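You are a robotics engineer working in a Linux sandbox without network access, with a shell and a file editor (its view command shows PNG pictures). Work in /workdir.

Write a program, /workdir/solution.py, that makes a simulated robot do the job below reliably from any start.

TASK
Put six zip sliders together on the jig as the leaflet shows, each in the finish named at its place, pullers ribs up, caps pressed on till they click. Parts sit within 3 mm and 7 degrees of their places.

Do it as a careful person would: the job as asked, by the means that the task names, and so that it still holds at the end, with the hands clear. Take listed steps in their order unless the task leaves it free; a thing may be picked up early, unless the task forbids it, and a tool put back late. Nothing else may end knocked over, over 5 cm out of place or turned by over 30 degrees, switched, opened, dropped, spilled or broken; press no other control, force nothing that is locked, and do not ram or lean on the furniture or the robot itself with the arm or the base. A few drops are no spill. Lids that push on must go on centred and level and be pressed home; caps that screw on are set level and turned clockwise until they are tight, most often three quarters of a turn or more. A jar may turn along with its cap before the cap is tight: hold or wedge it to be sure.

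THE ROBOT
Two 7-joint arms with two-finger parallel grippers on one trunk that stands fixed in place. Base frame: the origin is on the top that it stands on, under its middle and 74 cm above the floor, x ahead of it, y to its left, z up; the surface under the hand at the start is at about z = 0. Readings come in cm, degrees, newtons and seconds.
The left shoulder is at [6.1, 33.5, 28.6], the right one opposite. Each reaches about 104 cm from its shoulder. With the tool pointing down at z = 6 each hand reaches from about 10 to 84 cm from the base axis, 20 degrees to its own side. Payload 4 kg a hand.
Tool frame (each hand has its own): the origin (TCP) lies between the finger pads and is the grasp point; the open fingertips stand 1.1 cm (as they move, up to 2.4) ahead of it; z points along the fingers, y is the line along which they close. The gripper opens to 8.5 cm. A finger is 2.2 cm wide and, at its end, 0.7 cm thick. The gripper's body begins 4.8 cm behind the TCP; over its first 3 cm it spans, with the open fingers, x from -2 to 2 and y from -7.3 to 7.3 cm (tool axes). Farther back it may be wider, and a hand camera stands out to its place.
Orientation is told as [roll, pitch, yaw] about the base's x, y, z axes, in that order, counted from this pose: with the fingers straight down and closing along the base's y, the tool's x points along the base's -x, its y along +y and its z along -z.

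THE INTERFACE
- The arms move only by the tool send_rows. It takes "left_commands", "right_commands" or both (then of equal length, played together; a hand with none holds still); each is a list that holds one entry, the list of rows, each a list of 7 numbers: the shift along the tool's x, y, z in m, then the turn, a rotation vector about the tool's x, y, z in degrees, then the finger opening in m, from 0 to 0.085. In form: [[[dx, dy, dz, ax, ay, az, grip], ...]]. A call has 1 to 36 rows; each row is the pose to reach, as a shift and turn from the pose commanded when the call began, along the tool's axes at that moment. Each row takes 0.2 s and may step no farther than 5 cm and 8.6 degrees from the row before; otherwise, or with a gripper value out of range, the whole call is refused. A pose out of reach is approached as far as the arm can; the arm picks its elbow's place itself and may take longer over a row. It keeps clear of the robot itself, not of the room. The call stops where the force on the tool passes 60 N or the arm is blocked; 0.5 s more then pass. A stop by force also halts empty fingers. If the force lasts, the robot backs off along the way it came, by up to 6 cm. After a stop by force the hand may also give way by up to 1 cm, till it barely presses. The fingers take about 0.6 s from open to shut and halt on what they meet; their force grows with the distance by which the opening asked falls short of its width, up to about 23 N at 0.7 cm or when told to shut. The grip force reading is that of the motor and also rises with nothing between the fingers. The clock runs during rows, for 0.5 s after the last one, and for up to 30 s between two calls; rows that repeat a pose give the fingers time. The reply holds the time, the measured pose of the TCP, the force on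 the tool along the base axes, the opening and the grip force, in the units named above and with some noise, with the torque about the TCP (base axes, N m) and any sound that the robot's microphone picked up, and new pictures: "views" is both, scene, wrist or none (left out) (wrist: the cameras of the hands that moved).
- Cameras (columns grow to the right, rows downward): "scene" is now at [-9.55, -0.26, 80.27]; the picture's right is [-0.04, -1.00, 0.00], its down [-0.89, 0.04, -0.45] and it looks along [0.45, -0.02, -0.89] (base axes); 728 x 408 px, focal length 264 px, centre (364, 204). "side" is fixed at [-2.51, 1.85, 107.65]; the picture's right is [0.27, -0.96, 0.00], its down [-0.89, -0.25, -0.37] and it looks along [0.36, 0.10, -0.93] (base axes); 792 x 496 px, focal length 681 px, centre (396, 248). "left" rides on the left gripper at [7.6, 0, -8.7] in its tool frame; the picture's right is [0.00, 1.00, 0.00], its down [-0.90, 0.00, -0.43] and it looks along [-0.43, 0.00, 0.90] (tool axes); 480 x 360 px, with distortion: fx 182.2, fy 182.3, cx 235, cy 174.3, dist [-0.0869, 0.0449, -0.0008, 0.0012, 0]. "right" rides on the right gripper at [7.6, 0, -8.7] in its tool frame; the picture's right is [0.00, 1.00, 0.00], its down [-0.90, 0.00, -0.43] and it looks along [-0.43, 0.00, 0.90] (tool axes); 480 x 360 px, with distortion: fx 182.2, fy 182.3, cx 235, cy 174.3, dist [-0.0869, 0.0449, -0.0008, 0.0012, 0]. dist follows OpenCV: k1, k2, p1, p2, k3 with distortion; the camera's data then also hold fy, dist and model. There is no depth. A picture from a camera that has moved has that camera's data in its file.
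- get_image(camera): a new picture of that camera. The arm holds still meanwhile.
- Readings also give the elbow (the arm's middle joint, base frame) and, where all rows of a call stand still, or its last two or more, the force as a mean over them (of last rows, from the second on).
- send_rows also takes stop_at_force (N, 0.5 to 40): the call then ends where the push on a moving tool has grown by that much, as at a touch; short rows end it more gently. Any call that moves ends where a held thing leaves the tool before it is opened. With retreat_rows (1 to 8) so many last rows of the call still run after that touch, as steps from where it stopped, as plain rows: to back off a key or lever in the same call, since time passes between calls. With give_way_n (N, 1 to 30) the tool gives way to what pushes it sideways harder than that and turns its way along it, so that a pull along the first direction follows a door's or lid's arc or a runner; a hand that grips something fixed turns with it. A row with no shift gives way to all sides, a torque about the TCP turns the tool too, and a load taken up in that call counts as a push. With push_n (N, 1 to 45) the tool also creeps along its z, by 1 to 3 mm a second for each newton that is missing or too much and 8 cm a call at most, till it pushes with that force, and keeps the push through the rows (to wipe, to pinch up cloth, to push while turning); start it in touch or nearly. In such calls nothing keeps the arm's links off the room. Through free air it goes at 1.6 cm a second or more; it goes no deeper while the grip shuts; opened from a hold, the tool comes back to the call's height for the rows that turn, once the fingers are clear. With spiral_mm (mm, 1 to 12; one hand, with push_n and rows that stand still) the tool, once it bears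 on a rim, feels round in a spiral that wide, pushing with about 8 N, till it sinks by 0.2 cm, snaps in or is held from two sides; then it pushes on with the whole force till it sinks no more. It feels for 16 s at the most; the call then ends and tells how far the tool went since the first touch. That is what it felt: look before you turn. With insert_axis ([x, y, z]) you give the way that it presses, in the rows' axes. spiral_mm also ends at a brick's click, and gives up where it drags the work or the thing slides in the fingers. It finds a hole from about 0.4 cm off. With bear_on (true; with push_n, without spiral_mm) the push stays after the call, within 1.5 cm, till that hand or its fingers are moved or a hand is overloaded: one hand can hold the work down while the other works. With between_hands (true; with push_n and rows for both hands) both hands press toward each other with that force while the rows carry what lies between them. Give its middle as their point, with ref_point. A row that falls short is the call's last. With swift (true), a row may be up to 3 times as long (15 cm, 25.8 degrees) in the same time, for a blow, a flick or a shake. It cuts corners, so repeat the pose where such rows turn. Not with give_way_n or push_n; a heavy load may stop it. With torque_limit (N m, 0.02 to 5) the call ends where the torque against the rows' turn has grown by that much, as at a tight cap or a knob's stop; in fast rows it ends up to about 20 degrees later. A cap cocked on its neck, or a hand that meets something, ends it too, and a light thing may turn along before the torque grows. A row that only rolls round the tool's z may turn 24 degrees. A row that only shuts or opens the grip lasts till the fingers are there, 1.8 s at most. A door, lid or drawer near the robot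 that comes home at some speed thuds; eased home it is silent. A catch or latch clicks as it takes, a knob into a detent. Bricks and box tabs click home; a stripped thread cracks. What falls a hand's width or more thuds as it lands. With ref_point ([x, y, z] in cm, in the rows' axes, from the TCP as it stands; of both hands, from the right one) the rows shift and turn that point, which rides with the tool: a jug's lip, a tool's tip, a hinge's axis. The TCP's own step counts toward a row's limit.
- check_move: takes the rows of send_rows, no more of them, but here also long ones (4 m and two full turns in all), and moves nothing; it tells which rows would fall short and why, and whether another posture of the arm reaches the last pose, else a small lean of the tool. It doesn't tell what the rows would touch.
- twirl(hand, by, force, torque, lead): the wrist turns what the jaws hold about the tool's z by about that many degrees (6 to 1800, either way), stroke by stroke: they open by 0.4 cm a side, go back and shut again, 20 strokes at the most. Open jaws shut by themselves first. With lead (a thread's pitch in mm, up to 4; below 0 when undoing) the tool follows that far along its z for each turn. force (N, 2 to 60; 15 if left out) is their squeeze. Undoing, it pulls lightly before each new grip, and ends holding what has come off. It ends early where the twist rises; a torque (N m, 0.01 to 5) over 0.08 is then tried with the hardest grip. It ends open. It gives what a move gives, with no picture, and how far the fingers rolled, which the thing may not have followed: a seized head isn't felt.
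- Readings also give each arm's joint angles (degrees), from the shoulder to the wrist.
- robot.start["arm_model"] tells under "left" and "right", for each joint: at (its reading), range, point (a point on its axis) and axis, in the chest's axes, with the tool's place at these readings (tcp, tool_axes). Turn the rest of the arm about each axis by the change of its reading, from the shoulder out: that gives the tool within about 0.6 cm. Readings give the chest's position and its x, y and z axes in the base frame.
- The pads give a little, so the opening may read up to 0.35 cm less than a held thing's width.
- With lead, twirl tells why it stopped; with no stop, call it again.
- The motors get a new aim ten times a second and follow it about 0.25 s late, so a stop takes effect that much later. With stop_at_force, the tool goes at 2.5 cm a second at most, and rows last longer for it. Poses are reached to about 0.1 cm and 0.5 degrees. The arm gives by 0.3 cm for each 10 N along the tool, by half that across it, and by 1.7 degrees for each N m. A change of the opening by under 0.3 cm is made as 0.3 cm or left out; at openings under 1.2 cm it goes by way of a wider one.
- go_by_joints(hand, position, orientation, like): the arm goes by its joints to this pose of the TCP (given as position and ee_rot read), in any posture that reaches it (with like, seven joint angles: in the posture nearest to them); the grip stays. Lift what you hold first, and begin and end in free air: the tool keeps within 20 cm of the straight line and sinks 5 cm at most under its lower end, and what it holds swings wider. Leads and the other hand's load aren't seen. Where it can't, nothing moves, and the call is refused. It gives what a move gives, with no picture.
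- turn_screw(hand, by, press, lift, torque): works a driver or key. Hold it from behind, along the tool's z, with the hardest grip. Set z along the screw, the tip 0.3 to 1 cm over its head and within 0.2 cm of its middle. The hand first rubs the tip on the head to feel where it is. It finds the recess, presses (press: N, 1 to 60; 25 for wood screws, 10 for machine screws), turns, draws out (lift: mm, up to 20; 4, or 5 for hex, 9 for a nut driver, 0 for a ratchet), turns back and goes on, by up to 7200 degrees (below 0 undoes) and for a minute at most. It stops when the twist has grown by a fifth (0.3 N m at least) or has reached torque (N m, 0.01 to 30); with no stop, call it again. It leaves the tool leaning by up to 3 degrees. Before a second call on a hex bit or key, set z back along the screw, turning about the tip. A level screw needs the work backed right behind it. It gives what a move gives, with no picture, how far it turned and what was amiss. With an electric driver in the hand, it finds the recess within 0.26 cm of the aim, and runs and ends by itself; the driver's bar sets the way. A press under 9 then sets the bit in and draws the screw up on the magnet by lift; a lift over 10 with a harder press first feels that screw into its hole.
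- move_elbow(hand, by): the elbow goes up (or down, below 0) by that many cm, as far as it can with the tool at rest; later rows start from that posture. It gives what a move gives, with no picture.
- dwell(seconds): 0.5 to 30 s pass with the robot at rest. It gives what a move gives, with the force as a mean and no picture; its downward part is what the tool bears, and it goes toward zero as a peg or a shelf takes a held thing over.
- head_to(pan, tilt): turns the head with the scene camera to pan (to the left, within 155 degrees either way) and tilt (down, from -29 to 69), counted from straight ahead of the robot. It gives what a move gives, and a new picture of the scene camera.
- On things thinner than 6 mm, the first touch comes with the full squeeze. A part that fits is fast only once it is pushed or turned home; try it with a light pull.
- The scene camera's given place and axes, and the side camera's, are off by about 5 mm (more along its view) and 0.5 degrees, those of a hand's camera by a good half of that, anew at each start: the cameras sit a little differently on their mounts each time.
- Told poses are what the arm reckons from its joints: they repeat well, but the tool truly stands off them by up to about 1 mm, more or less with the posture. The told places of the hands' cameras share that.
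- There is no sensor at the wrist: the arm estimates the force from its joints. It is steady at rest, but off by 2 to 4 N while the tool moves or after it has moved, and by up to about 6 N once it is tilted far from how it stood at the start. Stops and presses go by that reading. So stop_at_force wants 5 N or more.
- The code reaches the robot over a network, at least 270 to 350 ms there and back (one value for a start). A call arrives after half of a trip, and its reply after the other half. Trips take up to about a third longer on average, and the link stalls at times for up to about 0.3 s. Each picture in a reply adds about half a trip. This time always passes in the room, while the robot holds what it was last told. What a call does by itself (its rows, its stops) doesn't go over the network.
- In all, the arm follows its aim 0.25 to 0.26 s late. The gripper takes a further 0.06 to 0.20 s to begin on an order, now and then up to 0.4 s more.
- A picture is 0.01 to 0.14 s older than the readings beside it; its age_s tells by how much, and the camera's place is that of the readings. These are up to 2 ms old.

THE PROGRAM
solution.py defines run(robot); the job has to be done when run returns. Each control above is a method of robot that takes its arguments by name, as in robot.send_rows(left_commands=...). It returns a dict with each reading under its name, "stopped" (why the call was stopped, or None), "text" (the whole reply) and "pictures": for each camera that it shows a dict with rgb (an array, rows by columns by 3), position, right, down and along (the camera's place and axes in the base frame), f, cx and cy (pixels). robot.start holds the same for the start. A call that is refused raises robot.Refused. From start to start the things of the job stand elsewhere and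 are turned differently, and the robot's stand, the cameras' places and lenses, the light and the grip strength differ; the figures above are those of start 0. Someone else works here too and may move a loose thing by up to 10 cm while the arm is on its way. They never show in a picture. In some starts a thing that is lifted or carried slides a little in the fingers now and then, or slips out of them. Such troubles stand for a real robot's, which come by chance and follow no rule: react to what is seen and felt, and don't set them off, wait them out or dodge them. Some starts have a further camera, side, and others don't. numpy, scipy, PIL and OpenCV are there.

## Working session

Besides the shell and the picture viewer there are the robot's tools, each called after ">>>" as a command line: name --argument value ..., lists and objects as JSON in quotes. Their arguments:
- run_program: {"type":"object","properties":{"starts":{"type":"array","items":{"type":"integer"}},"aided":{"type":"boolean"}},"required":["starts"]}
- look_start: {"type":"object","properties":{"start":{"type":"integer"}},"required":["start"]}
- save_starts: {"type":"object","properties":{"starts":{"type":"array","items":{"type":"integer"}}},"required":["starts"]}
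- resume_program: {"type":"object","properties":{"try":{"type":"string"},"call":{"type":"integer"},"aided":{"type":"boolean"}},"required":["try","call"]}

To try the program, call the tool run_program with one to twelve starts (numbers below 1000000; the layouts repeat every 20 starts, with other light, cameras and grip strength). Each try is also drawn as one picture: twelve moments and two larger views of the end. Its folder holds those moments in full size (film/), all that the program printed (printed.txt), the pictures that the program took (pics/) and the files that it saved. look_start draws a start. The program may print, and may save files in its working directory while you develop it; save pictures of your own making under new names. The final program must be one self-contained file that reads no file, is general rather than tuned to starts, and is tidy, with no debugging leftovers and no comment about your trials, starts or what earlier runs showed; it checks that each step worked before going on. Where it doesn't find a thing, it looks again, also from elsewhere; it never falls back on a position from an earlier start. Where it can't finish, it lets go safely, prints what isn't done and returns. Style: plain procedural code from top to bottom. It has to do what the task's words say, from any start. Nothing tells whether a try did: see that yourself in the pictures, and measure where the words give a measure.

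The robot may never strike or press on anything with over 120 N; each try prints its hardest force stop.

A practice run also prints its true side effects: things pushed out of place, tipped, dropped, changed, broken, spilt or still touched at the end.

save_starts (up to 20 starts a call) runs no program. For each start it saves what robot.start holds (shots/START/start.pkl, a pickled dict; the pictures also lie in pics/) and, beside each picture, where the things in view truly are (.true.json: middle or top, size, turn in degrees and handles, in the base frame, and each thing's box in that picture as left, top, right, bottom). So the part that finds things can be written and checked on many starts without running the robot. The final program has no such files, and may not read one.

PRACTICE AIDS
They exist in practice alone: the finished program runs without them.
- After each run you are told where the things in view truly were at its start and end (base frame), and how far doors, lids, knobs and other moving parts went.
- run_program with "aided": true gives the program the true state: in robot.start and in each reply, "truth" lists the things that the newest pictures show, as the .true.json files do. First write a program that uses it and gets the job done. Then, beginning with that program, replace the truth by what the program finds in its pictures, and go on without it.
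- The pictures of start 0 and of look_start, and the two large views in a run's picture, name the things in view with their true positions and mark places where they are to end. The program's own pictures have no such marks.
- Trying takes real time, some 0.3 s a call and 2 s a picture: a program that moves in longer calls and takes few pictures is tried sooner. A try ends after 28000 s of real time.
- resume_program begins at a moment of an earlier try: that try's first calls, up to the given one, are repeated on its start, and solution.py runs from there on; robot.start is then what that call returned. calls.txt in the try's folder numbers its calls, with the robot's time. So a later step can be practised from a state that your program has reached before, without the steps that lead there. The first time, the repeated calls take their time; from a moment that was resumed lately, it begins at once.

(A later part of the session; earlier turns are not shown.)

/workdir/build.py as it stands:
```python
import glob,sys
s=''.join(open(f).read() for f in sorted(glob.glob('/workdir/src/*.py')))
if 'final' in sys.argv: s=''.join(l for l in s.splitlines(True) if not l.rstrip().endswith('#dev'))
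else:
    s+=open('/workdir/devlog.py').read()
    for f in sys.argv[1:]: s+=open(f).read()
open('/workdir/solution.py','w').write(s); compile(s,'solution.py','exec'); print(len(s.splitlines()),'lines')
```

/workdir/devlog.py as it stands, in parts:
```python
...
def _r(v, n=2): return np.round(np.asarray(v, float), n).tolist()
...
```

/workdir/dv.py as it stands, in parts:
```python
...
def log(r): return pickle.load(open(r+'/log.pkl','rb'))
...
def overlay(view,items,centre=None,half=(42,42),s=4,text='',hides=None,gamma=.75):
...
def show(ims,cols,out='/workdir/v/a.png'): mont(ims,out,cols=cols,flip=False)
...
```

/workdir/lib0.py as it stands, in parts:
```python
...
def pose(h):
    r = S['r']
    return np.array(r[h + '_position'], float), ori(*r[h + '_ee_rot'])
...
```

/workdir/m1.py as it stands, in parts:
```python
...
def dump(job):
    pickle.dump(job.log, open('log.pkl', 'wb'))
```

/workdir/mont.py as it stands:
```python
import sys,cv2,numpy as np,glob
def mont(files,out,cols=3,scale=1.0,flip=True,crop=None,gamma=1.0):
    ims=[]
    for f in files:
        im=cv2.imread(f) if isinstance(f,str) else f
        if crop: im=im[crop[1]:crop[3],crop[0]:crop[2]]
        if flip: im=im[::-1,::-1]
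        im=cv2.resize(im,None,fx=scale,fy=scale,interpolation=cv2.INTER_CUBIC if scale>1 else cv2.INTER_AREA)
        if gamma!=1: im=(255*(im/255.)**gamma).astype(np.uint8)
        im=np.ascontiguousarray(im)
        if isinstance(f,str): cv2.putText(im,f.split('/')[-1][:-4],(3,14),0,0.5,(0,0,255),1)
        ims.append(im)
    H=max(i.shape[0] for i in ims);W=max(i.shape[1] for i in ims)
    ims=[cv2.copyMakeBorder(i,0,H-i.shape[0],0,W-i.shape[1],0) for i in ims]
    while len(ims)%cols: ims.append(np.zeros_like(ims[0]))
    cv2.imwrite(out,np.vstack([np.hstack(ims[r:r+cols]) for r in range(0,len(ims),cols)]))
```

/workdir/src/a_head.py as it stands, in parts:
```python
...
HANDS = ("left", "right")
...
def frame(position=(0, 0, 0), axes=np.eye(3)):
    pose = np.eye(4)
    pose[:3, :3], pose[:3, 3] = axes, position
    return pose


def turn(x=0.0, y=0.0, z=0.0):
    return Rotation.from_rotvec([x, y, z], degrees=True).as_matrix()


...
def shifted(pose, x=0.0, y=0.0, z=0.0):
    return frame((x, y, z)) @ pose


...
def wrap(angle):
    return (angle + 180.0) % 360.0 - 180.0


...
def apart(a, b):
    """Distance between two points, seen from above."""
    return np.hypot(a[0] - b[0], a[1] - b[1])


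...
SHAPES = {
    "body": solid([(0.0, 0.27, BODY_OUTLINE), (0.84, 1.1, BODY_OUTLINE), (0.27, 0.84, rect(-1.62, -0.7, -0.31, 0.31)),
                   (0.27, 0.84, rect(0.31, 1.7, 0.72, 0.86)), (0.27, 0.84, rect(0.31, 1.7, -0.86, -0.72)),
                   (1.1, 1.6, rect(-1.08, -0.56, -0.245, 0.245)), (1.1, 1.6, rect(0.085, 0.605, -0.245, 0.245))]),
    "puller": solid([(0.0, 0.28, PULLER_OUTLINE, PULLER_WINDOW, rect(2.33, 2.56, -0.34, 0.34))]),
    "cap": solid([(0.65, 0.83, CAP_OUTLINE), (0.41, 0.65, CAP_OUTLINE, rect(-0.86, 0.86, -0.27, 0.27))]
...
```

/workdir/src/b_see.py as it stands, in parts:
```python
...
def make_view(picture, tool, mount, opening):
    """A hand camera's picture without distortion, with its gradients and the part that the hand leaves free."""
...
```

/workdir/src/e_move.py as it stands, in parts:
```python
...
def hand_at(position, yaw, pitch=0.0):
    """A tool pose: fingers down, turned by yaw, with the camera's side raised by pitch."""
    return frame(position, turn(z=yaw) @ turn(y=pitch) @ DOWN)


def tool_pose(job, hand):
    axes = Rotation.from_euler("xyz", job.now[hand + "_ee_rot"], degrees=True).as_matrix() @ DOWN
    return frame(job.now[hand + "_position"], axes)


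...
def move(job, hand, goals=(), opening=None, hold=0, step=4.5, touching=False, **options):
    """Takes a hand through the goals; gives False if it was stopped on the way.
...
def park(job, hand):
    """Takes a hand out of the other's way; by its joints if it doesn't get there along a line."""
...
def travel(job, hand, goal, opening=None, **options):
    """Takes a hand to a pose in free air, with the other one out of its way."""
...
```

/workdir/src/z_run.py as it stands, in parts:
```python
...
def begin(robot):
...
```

View /workdir/runs/021_start45/film.png

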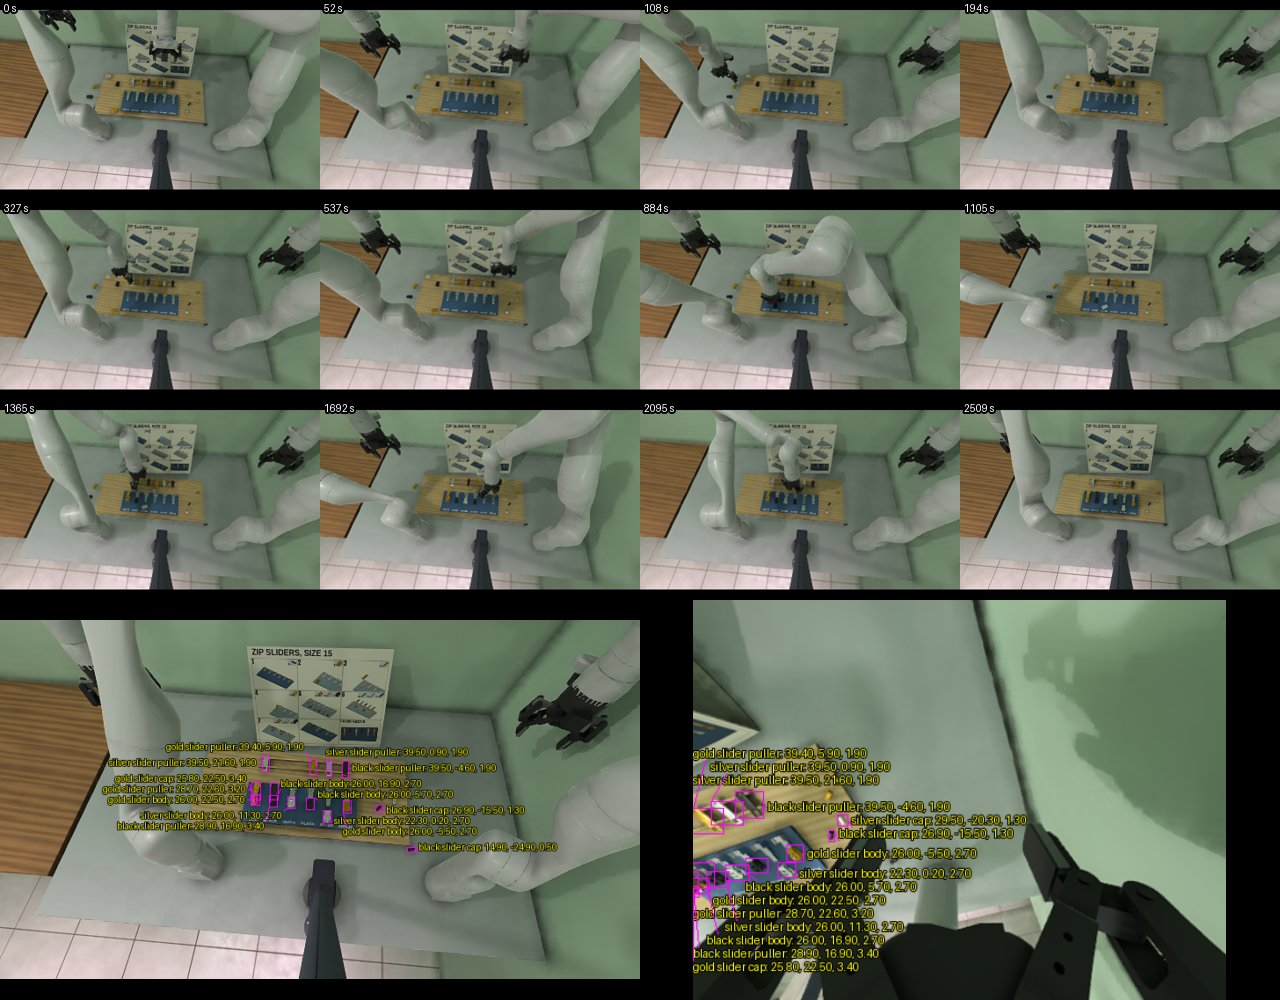

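```bash
cd /workdir; sed -n '/PLAN t1522/,$p' runs/021_start43/printed.txt | grep -v "examine.*None\|check\|lined\|shut" | cut -c1-170 | awk '/PLAN.*puller/{f=1} f' | head -90
```

```text
PLAN t1651 c595 1 black puller [44.51, 6.17, 1.92] y1 t0 left w1.7 o3.3 cost 8.7 lean 15 FIT
  holder [-0.09  0.07 -0.  ] [0.37 0.44 0.53]
  seat p263 body [-0.0, 0.0, -0.0] [-0.0, 0.0, 0.1] s3.3 [0.42, 0.46, 0.43] T[b [0.1, -0.01, 0.0] y0 t0]
  in hand p265 [-0.08, -0.0, 0.0] [0.0, -0.8, -0.0] s2.6 [0.48] T[b [0.0, -0.03, 0.09] y0 t0]
  laid c607 [33.53, 11.93, 5.66] F [-0.7, -0.5, 1.4] w 1.68 
  seat p268 puller [0.01, -0.04, -0.01] [0.0, 2.1, -0.8] s3.0 [0.36, 0.43, 0.32] T[b [0.06, 0.03, 0.07] y0 t0]
  holder [-0.09  0.02 -0.  ] [0.37 0.25 0.35]
  seat p268 body [-0.0, 0.06, -0.0] [-0.0, -0.0, 0.5] s1.5 [0.44, 0.38, 0.41] T[b [0.1, -0.02, 0.0] y0 t0]
PLAN t1695 c612 2 silver puller [44.48, 16.54, 1.92] y2 t0 left w1.7 o3.3 cost 8.7 lean 15 FIT
  holder [-0.08  0.07 -0.  ] [0.38 0.41 0.58]
  seat p271 body [-0.05, -0.03, -0.0] [0.0, -0.0, -0.2] s7.2 [0.61, 0.62, 0.55] T[s [0.14, 0.02, 0.0] y0 t0]
  in hand p273 [0.01, -0.0, -0.01] [-0.0, -1.3, 0.0] s5.0 [0.67] T[s [0.03, -0.03, 0.01] y1 t0]
  laid c624 [33.53, 6.3, 5.68] F [-1.2, 0.1, 2.2] w 1.68 
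  seat p276 puller [0.05, 0.01, -0.01] [-0.0, 0.9, -0.3] s10.2 [0.7, 0.7, 0.69] T[s [0.07, -0.0, 0.07] y0 t0]
  holder [-0.08  0.04  0.  ] [0.3  0.41 0.43]
  seat p276 body [0.0, 0.02, -0.0] [-0.0, -0.0, 2.0] s4.7 [0.56, 0.42, 0.76] T[s [0.09, 0.0, 0.0] y0 t0]
PLAN t1737 c629 3 black puller [44.44, -9.59, 1.91] y-2 t0 left w1.7 o3.3 cost 8.8 lean 15 FIT
  in hand p278 [0.01, -0.0, -0.0] [0.0, -0.7, 0.0] s2.1 [0.41] T[b [0.17, 0.0, 0.02] y0 t0]
  laid c638 [33.52, 0.72, 5.59] F [-0.9, 1.0, 0.6] w 1.68 
  seat p281 puller [0.1, -0.02, 0.01] [-0.2, 0.6, -0.0] s2.6 [0.39, 0.4, 0.35] T[b [0.01, 0.01, 0.05] y0 t0]
  holder [-0.08  0.07  0.  ] [0.36 0.39 0.47]
  seat p281 body [-0.01, 0.01, -0.0] [-0.0, -0.0, 0.1] s1.9 [0.41, 0.36, 0.48] T[b [0.12, -0.02, 0.0] y0 t0]
PLAN t1771 c643 4 silver puller [44.42, -4.17, 1.91] y3 t0 left w1.7 o3.3 cost 8.8 lean 15 FIT
  in hand p283 [-0.02, 0.0, -0.0] [0.0, -0.7, 0.0] s5.1 [0.67] T[s [0.1, 0.02, 0.1] y0 t0]
  laid c652 [33.43, -4.93, 5.61] F [-0.9, 1.0, -0.1] w 1.68 
  seat p286 puller [0.05, -0.05, -0.07] [0.1, 0.8, 0.1] s9.9 [0.68, 0.71, 0.67] T[s [0.07, 0.02, 0.13] y0 t0]
  holder [-0.08  0.02 -0.  ] [0.28 0.31 0.44]
  seat p286 body [-0.01, 0.1, -0.0] [0.0, -0.0, -0.1] s4.7 [0.53, 0.47, 0.79] T[s [0.12, -0.06, 0.0] y-1 t0]
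PLAN t1804 c657 5 gold puller [44.44, 0.84, 1.89] y-1 t0 left w1.7 o3.3 cost 8.8 lean 15 FIT
  in hand p288 [0.03, 0.0, -0.01] [0.0, -0.9, -0.0] s4.6 [0.65] T[g [0.1, 0.05, -0.01] y0 t1]
  laid c666 [33.54, -10.52, 5.73] F [-1.0, -1.1, 1.1] w 1.68 
  seat p291 puller [0.06, -0.06, -0.01] [0.0, 0.7, -0.1] s9.6 [0.64, 0.7, 0.66] T[g [0.05, 0.06, 0.07] y0 t0]
  holder [-0.06  0.11 -0.  ] [0.29 0.28 0.41]
  seat p291 body [-0.03, -0.03, -0.0] [-0.0, -0.0, 0.6] s4.2 [0.5, 0.43, 0.78] T[g [0.13, -0.01, 0.0] y0 t0]
PLAN t1838 c671 1 black cap [34.52, -19.11, 1.3] y11 t0 right w0.9 o2.5 cost 0.2 lean 0 FIT
  holder [ 0.02 -0.04 -0.  ] [0.22 0.26 0.32]
  seat p294 body [-0.01, 0.12, -0.0] [-0.0, -0.0, 0.4] s1.6 [0.47, 0.34, 0.51] T[b [-0.01, -0.03, 0.0] y0 t0]
  seat p294 puller [0.01, 0.04, -0.09] [0.4, 1.1, 0.6] s3.1 [0.41, 0.39, 0.39] T[b [-0.05, 0.01, 0.15] y0 t0]
  in hand p296 [-0.48, 0.0, 0.0] [0.0, 0.7, 0.0] s0.1 [0.41] T[b [0.03, -0.03, 0.07] y0 t0]
  over [ 0.01 -0.02  0.57] c685 [31.38, 11.91, 6.23] F [1.2, -1.8, 1.1] w 0.91 
  set 0.55 c686 [31.4, 11.95, 6.21] F [0.1, -4.4, 8.9] w 0.91 
  press 0.30: 0.55 c691 [30.9, 12.06, 6.76] F [-1.3, -5.0, 18.7] w 0.0 
  press 0.70: 0.54 c692 [30.91, 12.11, 6.75] F [-1.8, -5.6, 23.7] w 0.0 
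  press 0.95: 0.56 c693 [30.9, 12.38, 6.77] F [-2.9, -3.2, 25.4] w 0.0 
  press 1.20: 0.35 c694 [30.9, 12.8, 6.56] F [-1.6, 1.5, 24.7] w 0.0 
  press 1.50: 0.27 c695 [30.94, 12.87, 6.48] F [-1.8, 2.8, 27.2] w 0.0 
  seat p299 cap [0.35, -0.09, 0.54] [0.0, 0.2, -2.6] s-0.2 [0.21, 0.37, 0.25] T[b [0.18, -0.03, -0.05] y-3 t9]
  seat p299 cap [0.35, -0.09, 0.54] [0.0, 0.2, -2.6] s-0.2 [0.21, 0.37, 0.25] T[b [0.18, -0.03, -0.05] y-3 t9]
  again p299 [30.9, 12.0] None
lost black cap [30.9, 12.0, 4.0]
  seat p305 cap [0.51, 0.02, 0.75] [0.2, -0.4, -1.7] s-0.2 [0.28, 0.28, 0.26] T[b [0.02, -0.14, -0.27] y-3 t9]
  seat p311 cap [0.17, 0.32, -0.07] [0.3, 0.4, -5.0] s0.3 [0.29, 0.42, 0.25] 
  seat p314 cap [0.49, 0.01, 0.64] [-0.4, 0.5, -0.4] s-0.3 [0.26, 0.23, 0.32] T[b [0.03, -0.14, -0.16] y-3 t9]
  examine p325 [32.4, -22.6] silver cap [32.7, -22.19, 1.29] y32 t0 flat s2.5 tr1.5 [0.54, 0.5, 0.35] [0.1, 0.4] T[s [0.0, -0.01, 0.01] y33 t0]
PLAN t2259 c777 1 black cap [29.21, -29.11, 1.19] y7 t1 left w0.9 o2.5 cost 13.1 lean 1 stop [27.25, 11.85, 2.35] y-0 t0
  set down c785 [26.59, 11.83, 4.54] F [-0.7, 0.0, 1.1] w 0.91 
  again p374 [27.2, 11.8] black cap [27.24, 11.75, 2.31] y180 t0 flat s1.4 tr1.3 [0.45, 0.43, 0.48] [0.1, -1.0] T[b [0.06, 0.05, -0.01] y-180 t0]
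PLAN t2298 c790 1 black cap [27.24, 11.75, 2.31] y180 t0 left w0.9 o2.5 cost 2.5 lean 0 FIT
  holder [-0.08 -0.03 -0.  ] [0.42 0.26 0.3 ]
  seat p377 body [0.01, 0.07, -0.0] [-0.0, -0.0, 1.1] s0.6 [0.36, 0.37, 0.37] T[b [0.08, 0.02, 0.0] y1 t0]
  seat p377 puller [0.05, 0.02, -0.05] [0.4, 1.3, 0.1] s1.0 [0.3, 0.32, 0.38] T[b [0.1, 0.05, 0.11] y0 t0]
  in hand p379 [0.01, -0.0, -0.0] [-0.0, -1.3, 0.0] s0.2 [0.58] T[b [0.01, -0.0, 0.07] y1 t0]
  over [-0.68 -0.    0.8 ] c804 [30.07, 11.87, 6.47] F [-25.3, -1.1, 14.8] w 0.91 
  set 0.39 c805 [30.72, 11.87, 6.06] F [-28.5, -1.2, 23.5] w 0.91 
  press 0.30: 0.27 c810 [30.75, 11.94, 6.48] F [-3.9, 2.5, 19.5] w 0.0 
  press 0.70: 0.26 c811 [30.76, 11.94, 6.47] F [-5.7, 4.0, 27.6] w 0.0 
  press 0.95: 0.25 c812 [30.77, 11.94, 6.46] F [-7.0, 3.4, 35.8] w 0.0 
  press 1.20: 0.25 c813 [30.77, 11.93, 6.46] F [-7.8, 5.8, 41.9] w 0.0 
  press 1.50: 0.24 c814 [30.77, 11.94, 6.45] F [-9.1, 5.1, 50.0] w 0.0 
  seat p382 cap [-0.73, 0.02, 0.25] [-0.2, -0.1, 0.1] s0.1 [0.19, 0.28, 0.39] T[b [-0.05, 0.02, -0.16] y1 t10]
  seat p382 cap [-0.73, 0.02, 0.25] [-0.2, -0.1, 0.1] s0.1 [0.19, 0.28, 0.39] T[b [-0.05, 0.02, -0.16] y1 t10]
  again p382 [30.8, 11.9] None
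lost black cap [30.8, 11.9, 3.8]
  seat p388 cap [-0.71, 0.05, 0.28] [-0.0, -0.3, 2.2] s-0.2 [0.14, 0.28, 0.29] T[b [-0.08, -0.01, -0.19] y1 t10]
  seat p394 cap [-0.64, 0.07, 0.41] [0.1, -1.0, -2.7] s-0.2 [0.24, 0.23, 0.28] T[b [-0.14, -0.03, -0.32] y1 t10]
  seat p397 cap [0.25, 0.02, 0.61] [-0.6, -1.1, -2.2] s0.2 [0.33, 0.36, 0.23] 
END t 2513.3 calls 849 pictures 412 cpu 386 MB 725
Not done: the gold cap at place 1 from the left.
Not done: the black cap at place 2 from the left.
Not done: the silver cap at place 3 from the left.
Not done: the black cap at place 4 from the left.
Not done: the silver cap at place 5 from the left.
Not done: the gold cap at place 6 from the left.
```

```bash
cd /workdir; cat > t19.py <<'E'
from dv import *
def V(L,i):
    e=L[i]; return make_view(e['cam'],e['tool'],L[-1]['mount'][e['hand']],e['width'])
def tpose(t):
    kind=t['name'].split()[-1]; ax=turn(z=t['yaw']+90); return frame(np.array(t['centre'])-ax@SHAPES[kind].middle,ax)
if __name__=='__main__':
    ims=[]
    for r,idx in (('021_start48',(185,186,187)),('021_start45',(36,37,38)),('021_start50',(45,46,47)),('021_start48',(280,281,282))):
        L=log('runs/'+r)
        for i in idx:
            v=V(L,i)
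            T=[t for t in L[i]['truth'] if t['name']=='black slider puller']
            c=v.pose[:3,3]; t=min(T,key=lambda t:apart(t['centre'],c))
            p=tpose(t)
            ims+= [overlay(v,[],centre=np.array(t['centre']),half=(50,50),s=2.6,text=f'{r} {i}'),overlay(v,[(SHAPES['puller'],p)],half=(50,50),s=2.6)]
    show(ims,6)
E
python t19.py
```

```text
(no output)
```

View /workdir/v/a.png

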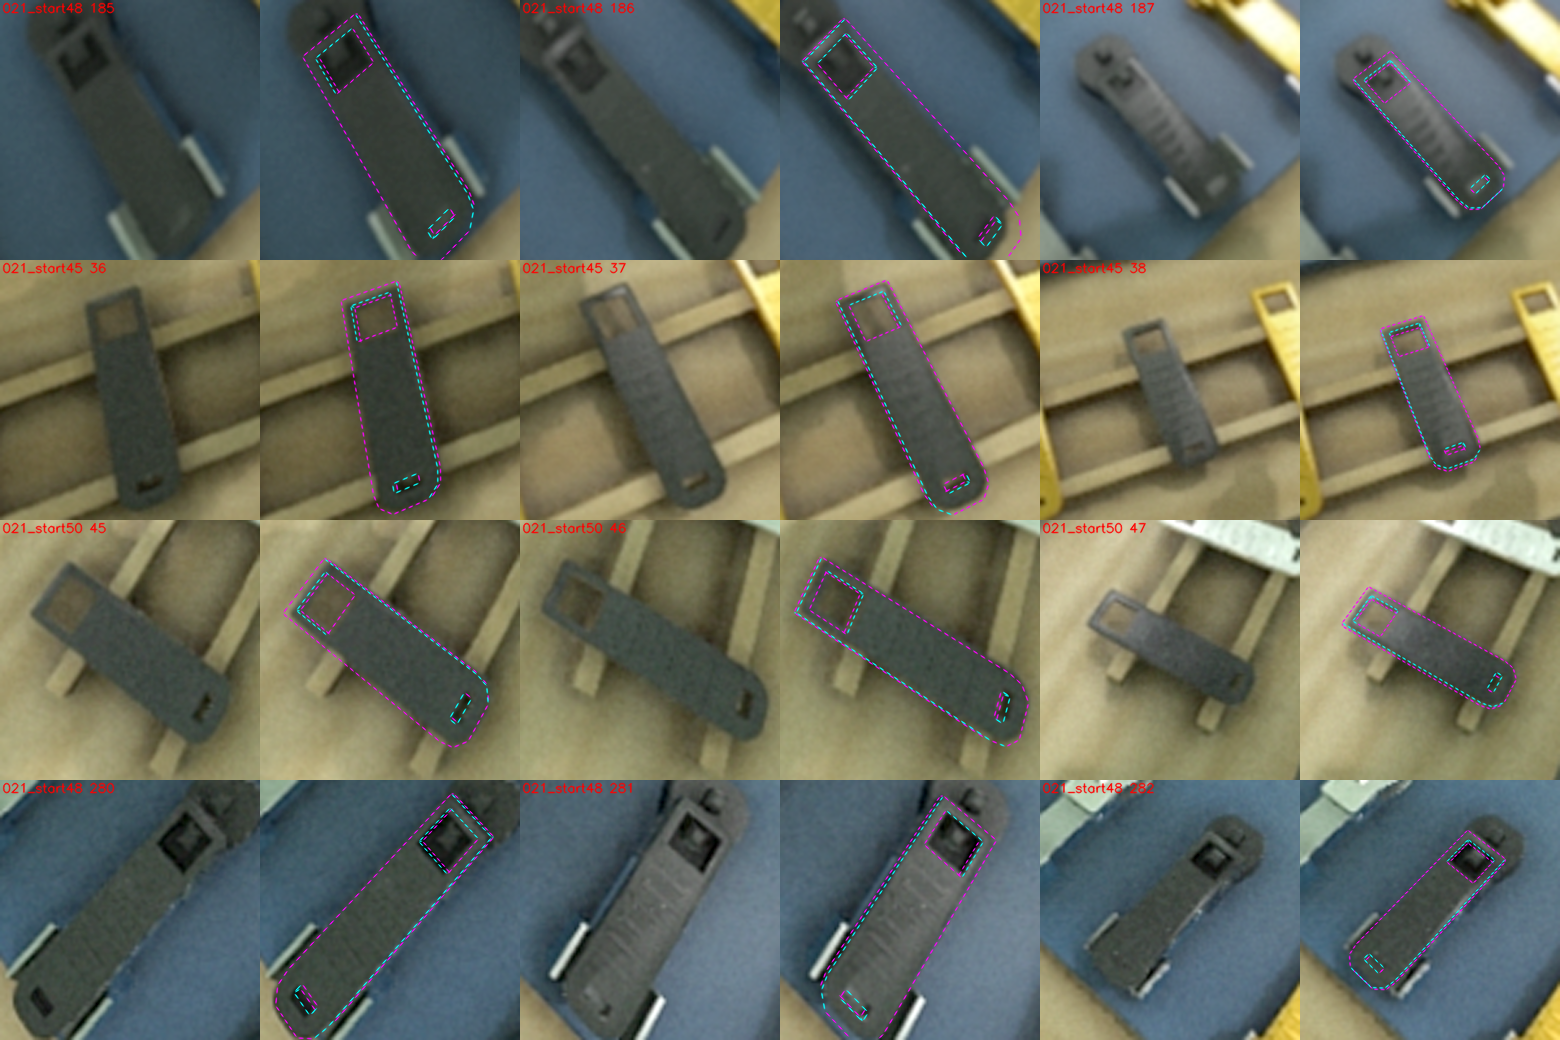

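```bash
cd /workdir; python - <<'E'
from dv import *
L=log('runs/021_start45')
P=[(e['hand'],np.round(e['tool'],4).tolist()) for e in L[14:160] if 'cam' in e and e['hand']=='left'][::2]
R=[(e['hand'],np.round(e['tool'],4).tolist()) for e in L[14:330] if 'cam' in e and e['hand']=='right'][::4]
print(len(P),len(R))
open('x2.py','w').write('''
P=%r
R=%r
JIGPOSE=np.array(%r)
REC=[]
def log_call(job, hand, aim):
    job.calls = getattr(job, "calls", 0) + 1
    r=job.now
    REC.append((hand,r["time"],tool_pose(job,hand),r[hand+"_joint angles"],r[hand+"_elbow"],aim))
    print(job.calls,hand[0],r["time"],_r(r[hand+"_position"],0),_r(r[hand+"_joint angles"],0),_r(r[hand+"_elbow"],0),"SHORT" if "out of reach" in r["text"] else "", r["stopped"] or "")
def run(robot):
    job=begin(robot); job.board=job.jig=JIGPOSE
    for hand in HANDS:
        move(job, hand, [shifted(job.aim[hand], z=3)]); park(job, hand)
    for hand,poses in (("left",P),("right",R)):
        for _,p in poses:
            p=np.array(p); p[2,3]=max(p[2,3],8); p[:3,:3]=Rotation.from_matrix(p[:3,:3]).as_matrix()
            travel(job,hand,p)
        travel(job,hand,hand_at((30,np.sign(job.shoulder[hand][1])*15,9),180))
        r=robot.check_move(**{hand+"_commands":[[[0,0.2*np.sign(job.shoulder[hand][1]),0,0,0,0,0.08],[0.1,0.4*np.sign(job.shoulder[hand][1]),0,0,0,90,0.08]]]}); print("CHECK",list(r.keys()),r["text"])
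        for k in range(2):
            job.now=robot.move_elbow(hand=hand,by=30); print("ELBOW",job.now["text"][:300]); log_call(job,hand,job.aim[hand])
        park(job,hand)
        side=np.sign(job.shoulder[hand][1]); goal=job.aim[hand]
        try:
            job.now=robot.go_by_joints(hand=hand,position=goal[:3,3].tolist(),orientation=[0,0,wrap(180+side*20)],like=[-26,10,0,95,0,75,0]); print("JOINTS",job.now["text"][:400]); log_call(job,hand,goal)
        except robot.Refused as e: print("refused",e)
        job.aim[hand]=tool_pose(job,hand)
        # radial sweeps through the shoulder's singular place
        for x,y,yaw in ((30,43,180),(22,43,180),(20,30,180),(30,20,180),(39,5,180),(27,0,180),(22,-5,180),(22,12,180),(20,25,240),(20,43,280),(30,45,180),(39,15,100),(24,-5,60)):
            move(job,hand,[hand_at((x,side*y,9),180+side*(yaw-180))])
    pickle.dump((REC,robot.start["arm_model"],robot.start["chest position"]),open("rec.pkl","wb"))
'''%(P,R,np.round(L[-1]['jig'],5).tolist()))
E
python build.py x2.py
```

```text
43 43
1595 lines
```

>>> run_program --starts '[45]'

```text
start 45: the program ran to its end; ended at 327 s after 133 calls; force stops 0; side effects: none; picture: runs/022_start45/film.png
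truly, at the start (base frame, cm): gold slider body middle [18.9, 29.2, 1.7], turned -162.0 degrees; gold slider puller middle [39.5, 16.2, 1.9], turned -93.0 degrees; black slider body middle [26.7, 47.0, 0.8], turned 1.0 degrees; black slider puller middle [39.5, -4.6, 1.9], turned -92.0 degrees; silver slider body middle [18.9, 43.1, 0.8], turned -73.0 degrees; silver slider puller middle [39.5, 21.6, 1.9], turned -88.0 degrees; black slider body middle [37.0, 31.1, 1.7], turned -92.0 degrees; black slider puller middle [39.5, 11.2, 1.9], turned -89.0 degrees; silver slider body middle [42.5, 38.3, 1.7], turned 4.0 degrees; silver slider puller middle [39.5, 0.9, 1.9], turned -87.0 degrees; gold slider body middle [34.4, 45.6, 0.8], turned 47.0 degrees; gold slider puller middle [39.5, 5.9, 1.9], turned -91.0 degrees; gold slider cap middle [32.6, -14.5, 1.3], turned 128.0 degrees; black slider cap middle [14.9, -24.9, 0.5], turned 14.0 degrees; silver slider cap middle [29.5, -20.3, 1.3], turned -93.0 degrees; black slider cap middle [26.9, -15.5, 1.3], turned 52.0 degrees
truly, at the end (base frame, cm): gold slider body middle [18.9, 29.2, 1.7], turned -162.0 degrees; gold slider puller middle [39.5, 16.2, 1.9], turned -93.0 degrees; black slider body middle [26.7, 47.0, 0.8], turned 1.0 degrees; black slider puller middle [39.5, -4.6, 1.9], turned -92.0 degrees; silver slider body middle [18.9, 43.1, 0.8], turned -73.0 degrees; silver slider puller middle [39.5, 21.6, 1.9], turned -88.0 degrees; black slider body middle [37.0, 31.1, 1.7], turned -92.0 degrees; black slider puller middle [39.5, 11.2, 1.9], turned -89.0 degrees; silver slider body middle [42.5, 38.3, 1.7], turned 4.0 degrees; silver slider puller middle [39.5, 0.9, 1.9], turned -87.0 degrees;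 gold slider body middle [34.4, 45.6, 0.8], turned 47.0 degrees; gold slider puller middle [39.5, 5.9, 1.9], turned -91.0 degrees; gold slider cap middle [32.6, -14.5, 1.3], turned 128.0 degrees; black slider cap middle [14.9, -24.9, 0.5], turned 14.0 degrees; silver slider cap middle [29.5, -20.3, 1.3], turned -93.0 degrees; black slider cap middle [26.9, -15.5, 1.3], turned 52.0 degrees
132.0, -11.0, 28.0, -24.0] [17.0, -22.0, 68.0] SHORT 
ELBOW time: 293.3
left_position: [36.01, 48.25, 27.61]
left_ee_rot: [0.2, -0.4, -159.7]
left_contact_force: [2.1, -0.8, -1.9]
left_moment: [0.14, 0.32, -0.08]
left_grip_width: 8.52
left_grasp_force: 0.1
left_joint angles: [-78.5, 55.6, -112.4, 104.2, 50.3, 99.6, -56.5]
left_elbow: [11.49, 67.0, 52.8]
righ
116 r 293.3 [30.0, -15.0, 9.0] [49.0, 21.0, 15.0, 132.0, -11.0, 28.0, -24.0] [17.0, -22.0, 68.0] SHORT 
117 r 296.4 [36.0, -48.0, 28.0] [9.0, 6.0, 40.0, 107.0, -4.0, 69.0, 12.0] [11.0, -33.0, 70.0]  
JOINTS time: 299.9
left_position: [36.01, 48.26, 27.61]
left_ee_rot: [0.2, -0.4, -159.7]
left_contact_force: [2.1, -0.8, -2.0]
left_moment: [0.14, 0.31, -0.08]
left_grip_width: 8.52
left_grasp_force: 0.1
left_joint angles: [-78.5, 55.6, -112.4, 104.2, 50.3, 99.6, -56.5]
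left_elbow: [11.4, 67.0, 52.8]
right_position: [35.79, -48.02, 27.89]
right_ee_rot: [0.0, -0.3, 159.8]
right_contact_force: [0.1, -1.4, 
118 r 299.9 [36.0, -48.0, 28.0] [-35.0, 6.0, -9.0, 106.0, 1.0, 69.0, 5.0] [9.0, -36.0, 70.0]  
119 r 301.9 [30.0, -43.0, 9.0] [-31.0, 18.0, -10.0, 137.0, 8.0, 24.0, 15.0] [17.0, -40.0, 69.0]  
120 r 303.9 [25.0, -43.0, 9.0] [-51.0, 16.0, -27.0, 145.0, 20.0, 22.0, 6.0] [13.0, -42.0, 69.0] SHORT 
121 r 305.4 [24.0, -43.0, 9.0] [-60.0, 18.0, -38.0, 145.0, 29.0, 23.0, -4.0] [12.0, -44.0, 69.0] SHORT 
122 r 307.3 [24.0, -41.0, 9.0] [-73.0, 28.0, -65.0, 145.0, 50.0, 34.0, -33.0] [11.0, -52.0, 66.0]  stopped in row 1 (right hand): the arm was blocked (upper arm on something outside); the commanded pose is now the measured one
123 r 309.9 [39.0, -5.0, 9.0] [8.0, 45.0, -51.0, 105.0, 43.0, 53.0, -79.0] [35.0, -30.0, 59.0]  
124 r 311.4 [27.0, -0.0, 9.0] [24.0, 40.0, -49.0, 114.0, 42.0, 46.0, -98.0] [30.0, -23.0, 61.0]  
125 r 312.6 [22.0, 5.0, 9.0] [35.0, 42.0, -49.0, 109.0, 42.0, 49.0, -107.0] [29.0, -18.0, 60.0]  
126 r 314.4 [22.0, -12.0, 9.0] [12.0, 29.0, -53.0, 136.0, 43.0, 33.0, -99.0] [25.0, -30.0, 66.0]  
127 r 316.5 [21.0, -19.0, 9.0] [-2.0, 24.0, -58.0, 145.0, 45.0, 29.0, -126.0] [23.0, -35.0, 67.0] SHORT 
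128 r 317.8 [21.0, -19.0, 9.0] [-7.0, 28.0, -66.0, 145.0, 51.0, 34.0, -134.0] [25.0, -36.0, 66.0] SHORT 
129 r 320.1 [21.0, -20.0, 9.0] [-15.0, 46.0, -86.0, 145.0, 63.0, 53.0, -150.0] [34.0, -42.0, 58.0] SHORT 
130 r 324.0 [39.0, -15.0, 9.0] [-17.0, 74.0, -94.0, 116.0, 73.0, 87.0, -19.0] [44.0, -46.0, 41.0]  
131 r 326.8 [24.0, 5.0, 9.0] [22.0, 74.0, -92.0, 108.0, 74.0, 88.0, -9.0] [44.0, -19.0, 41.0]
```

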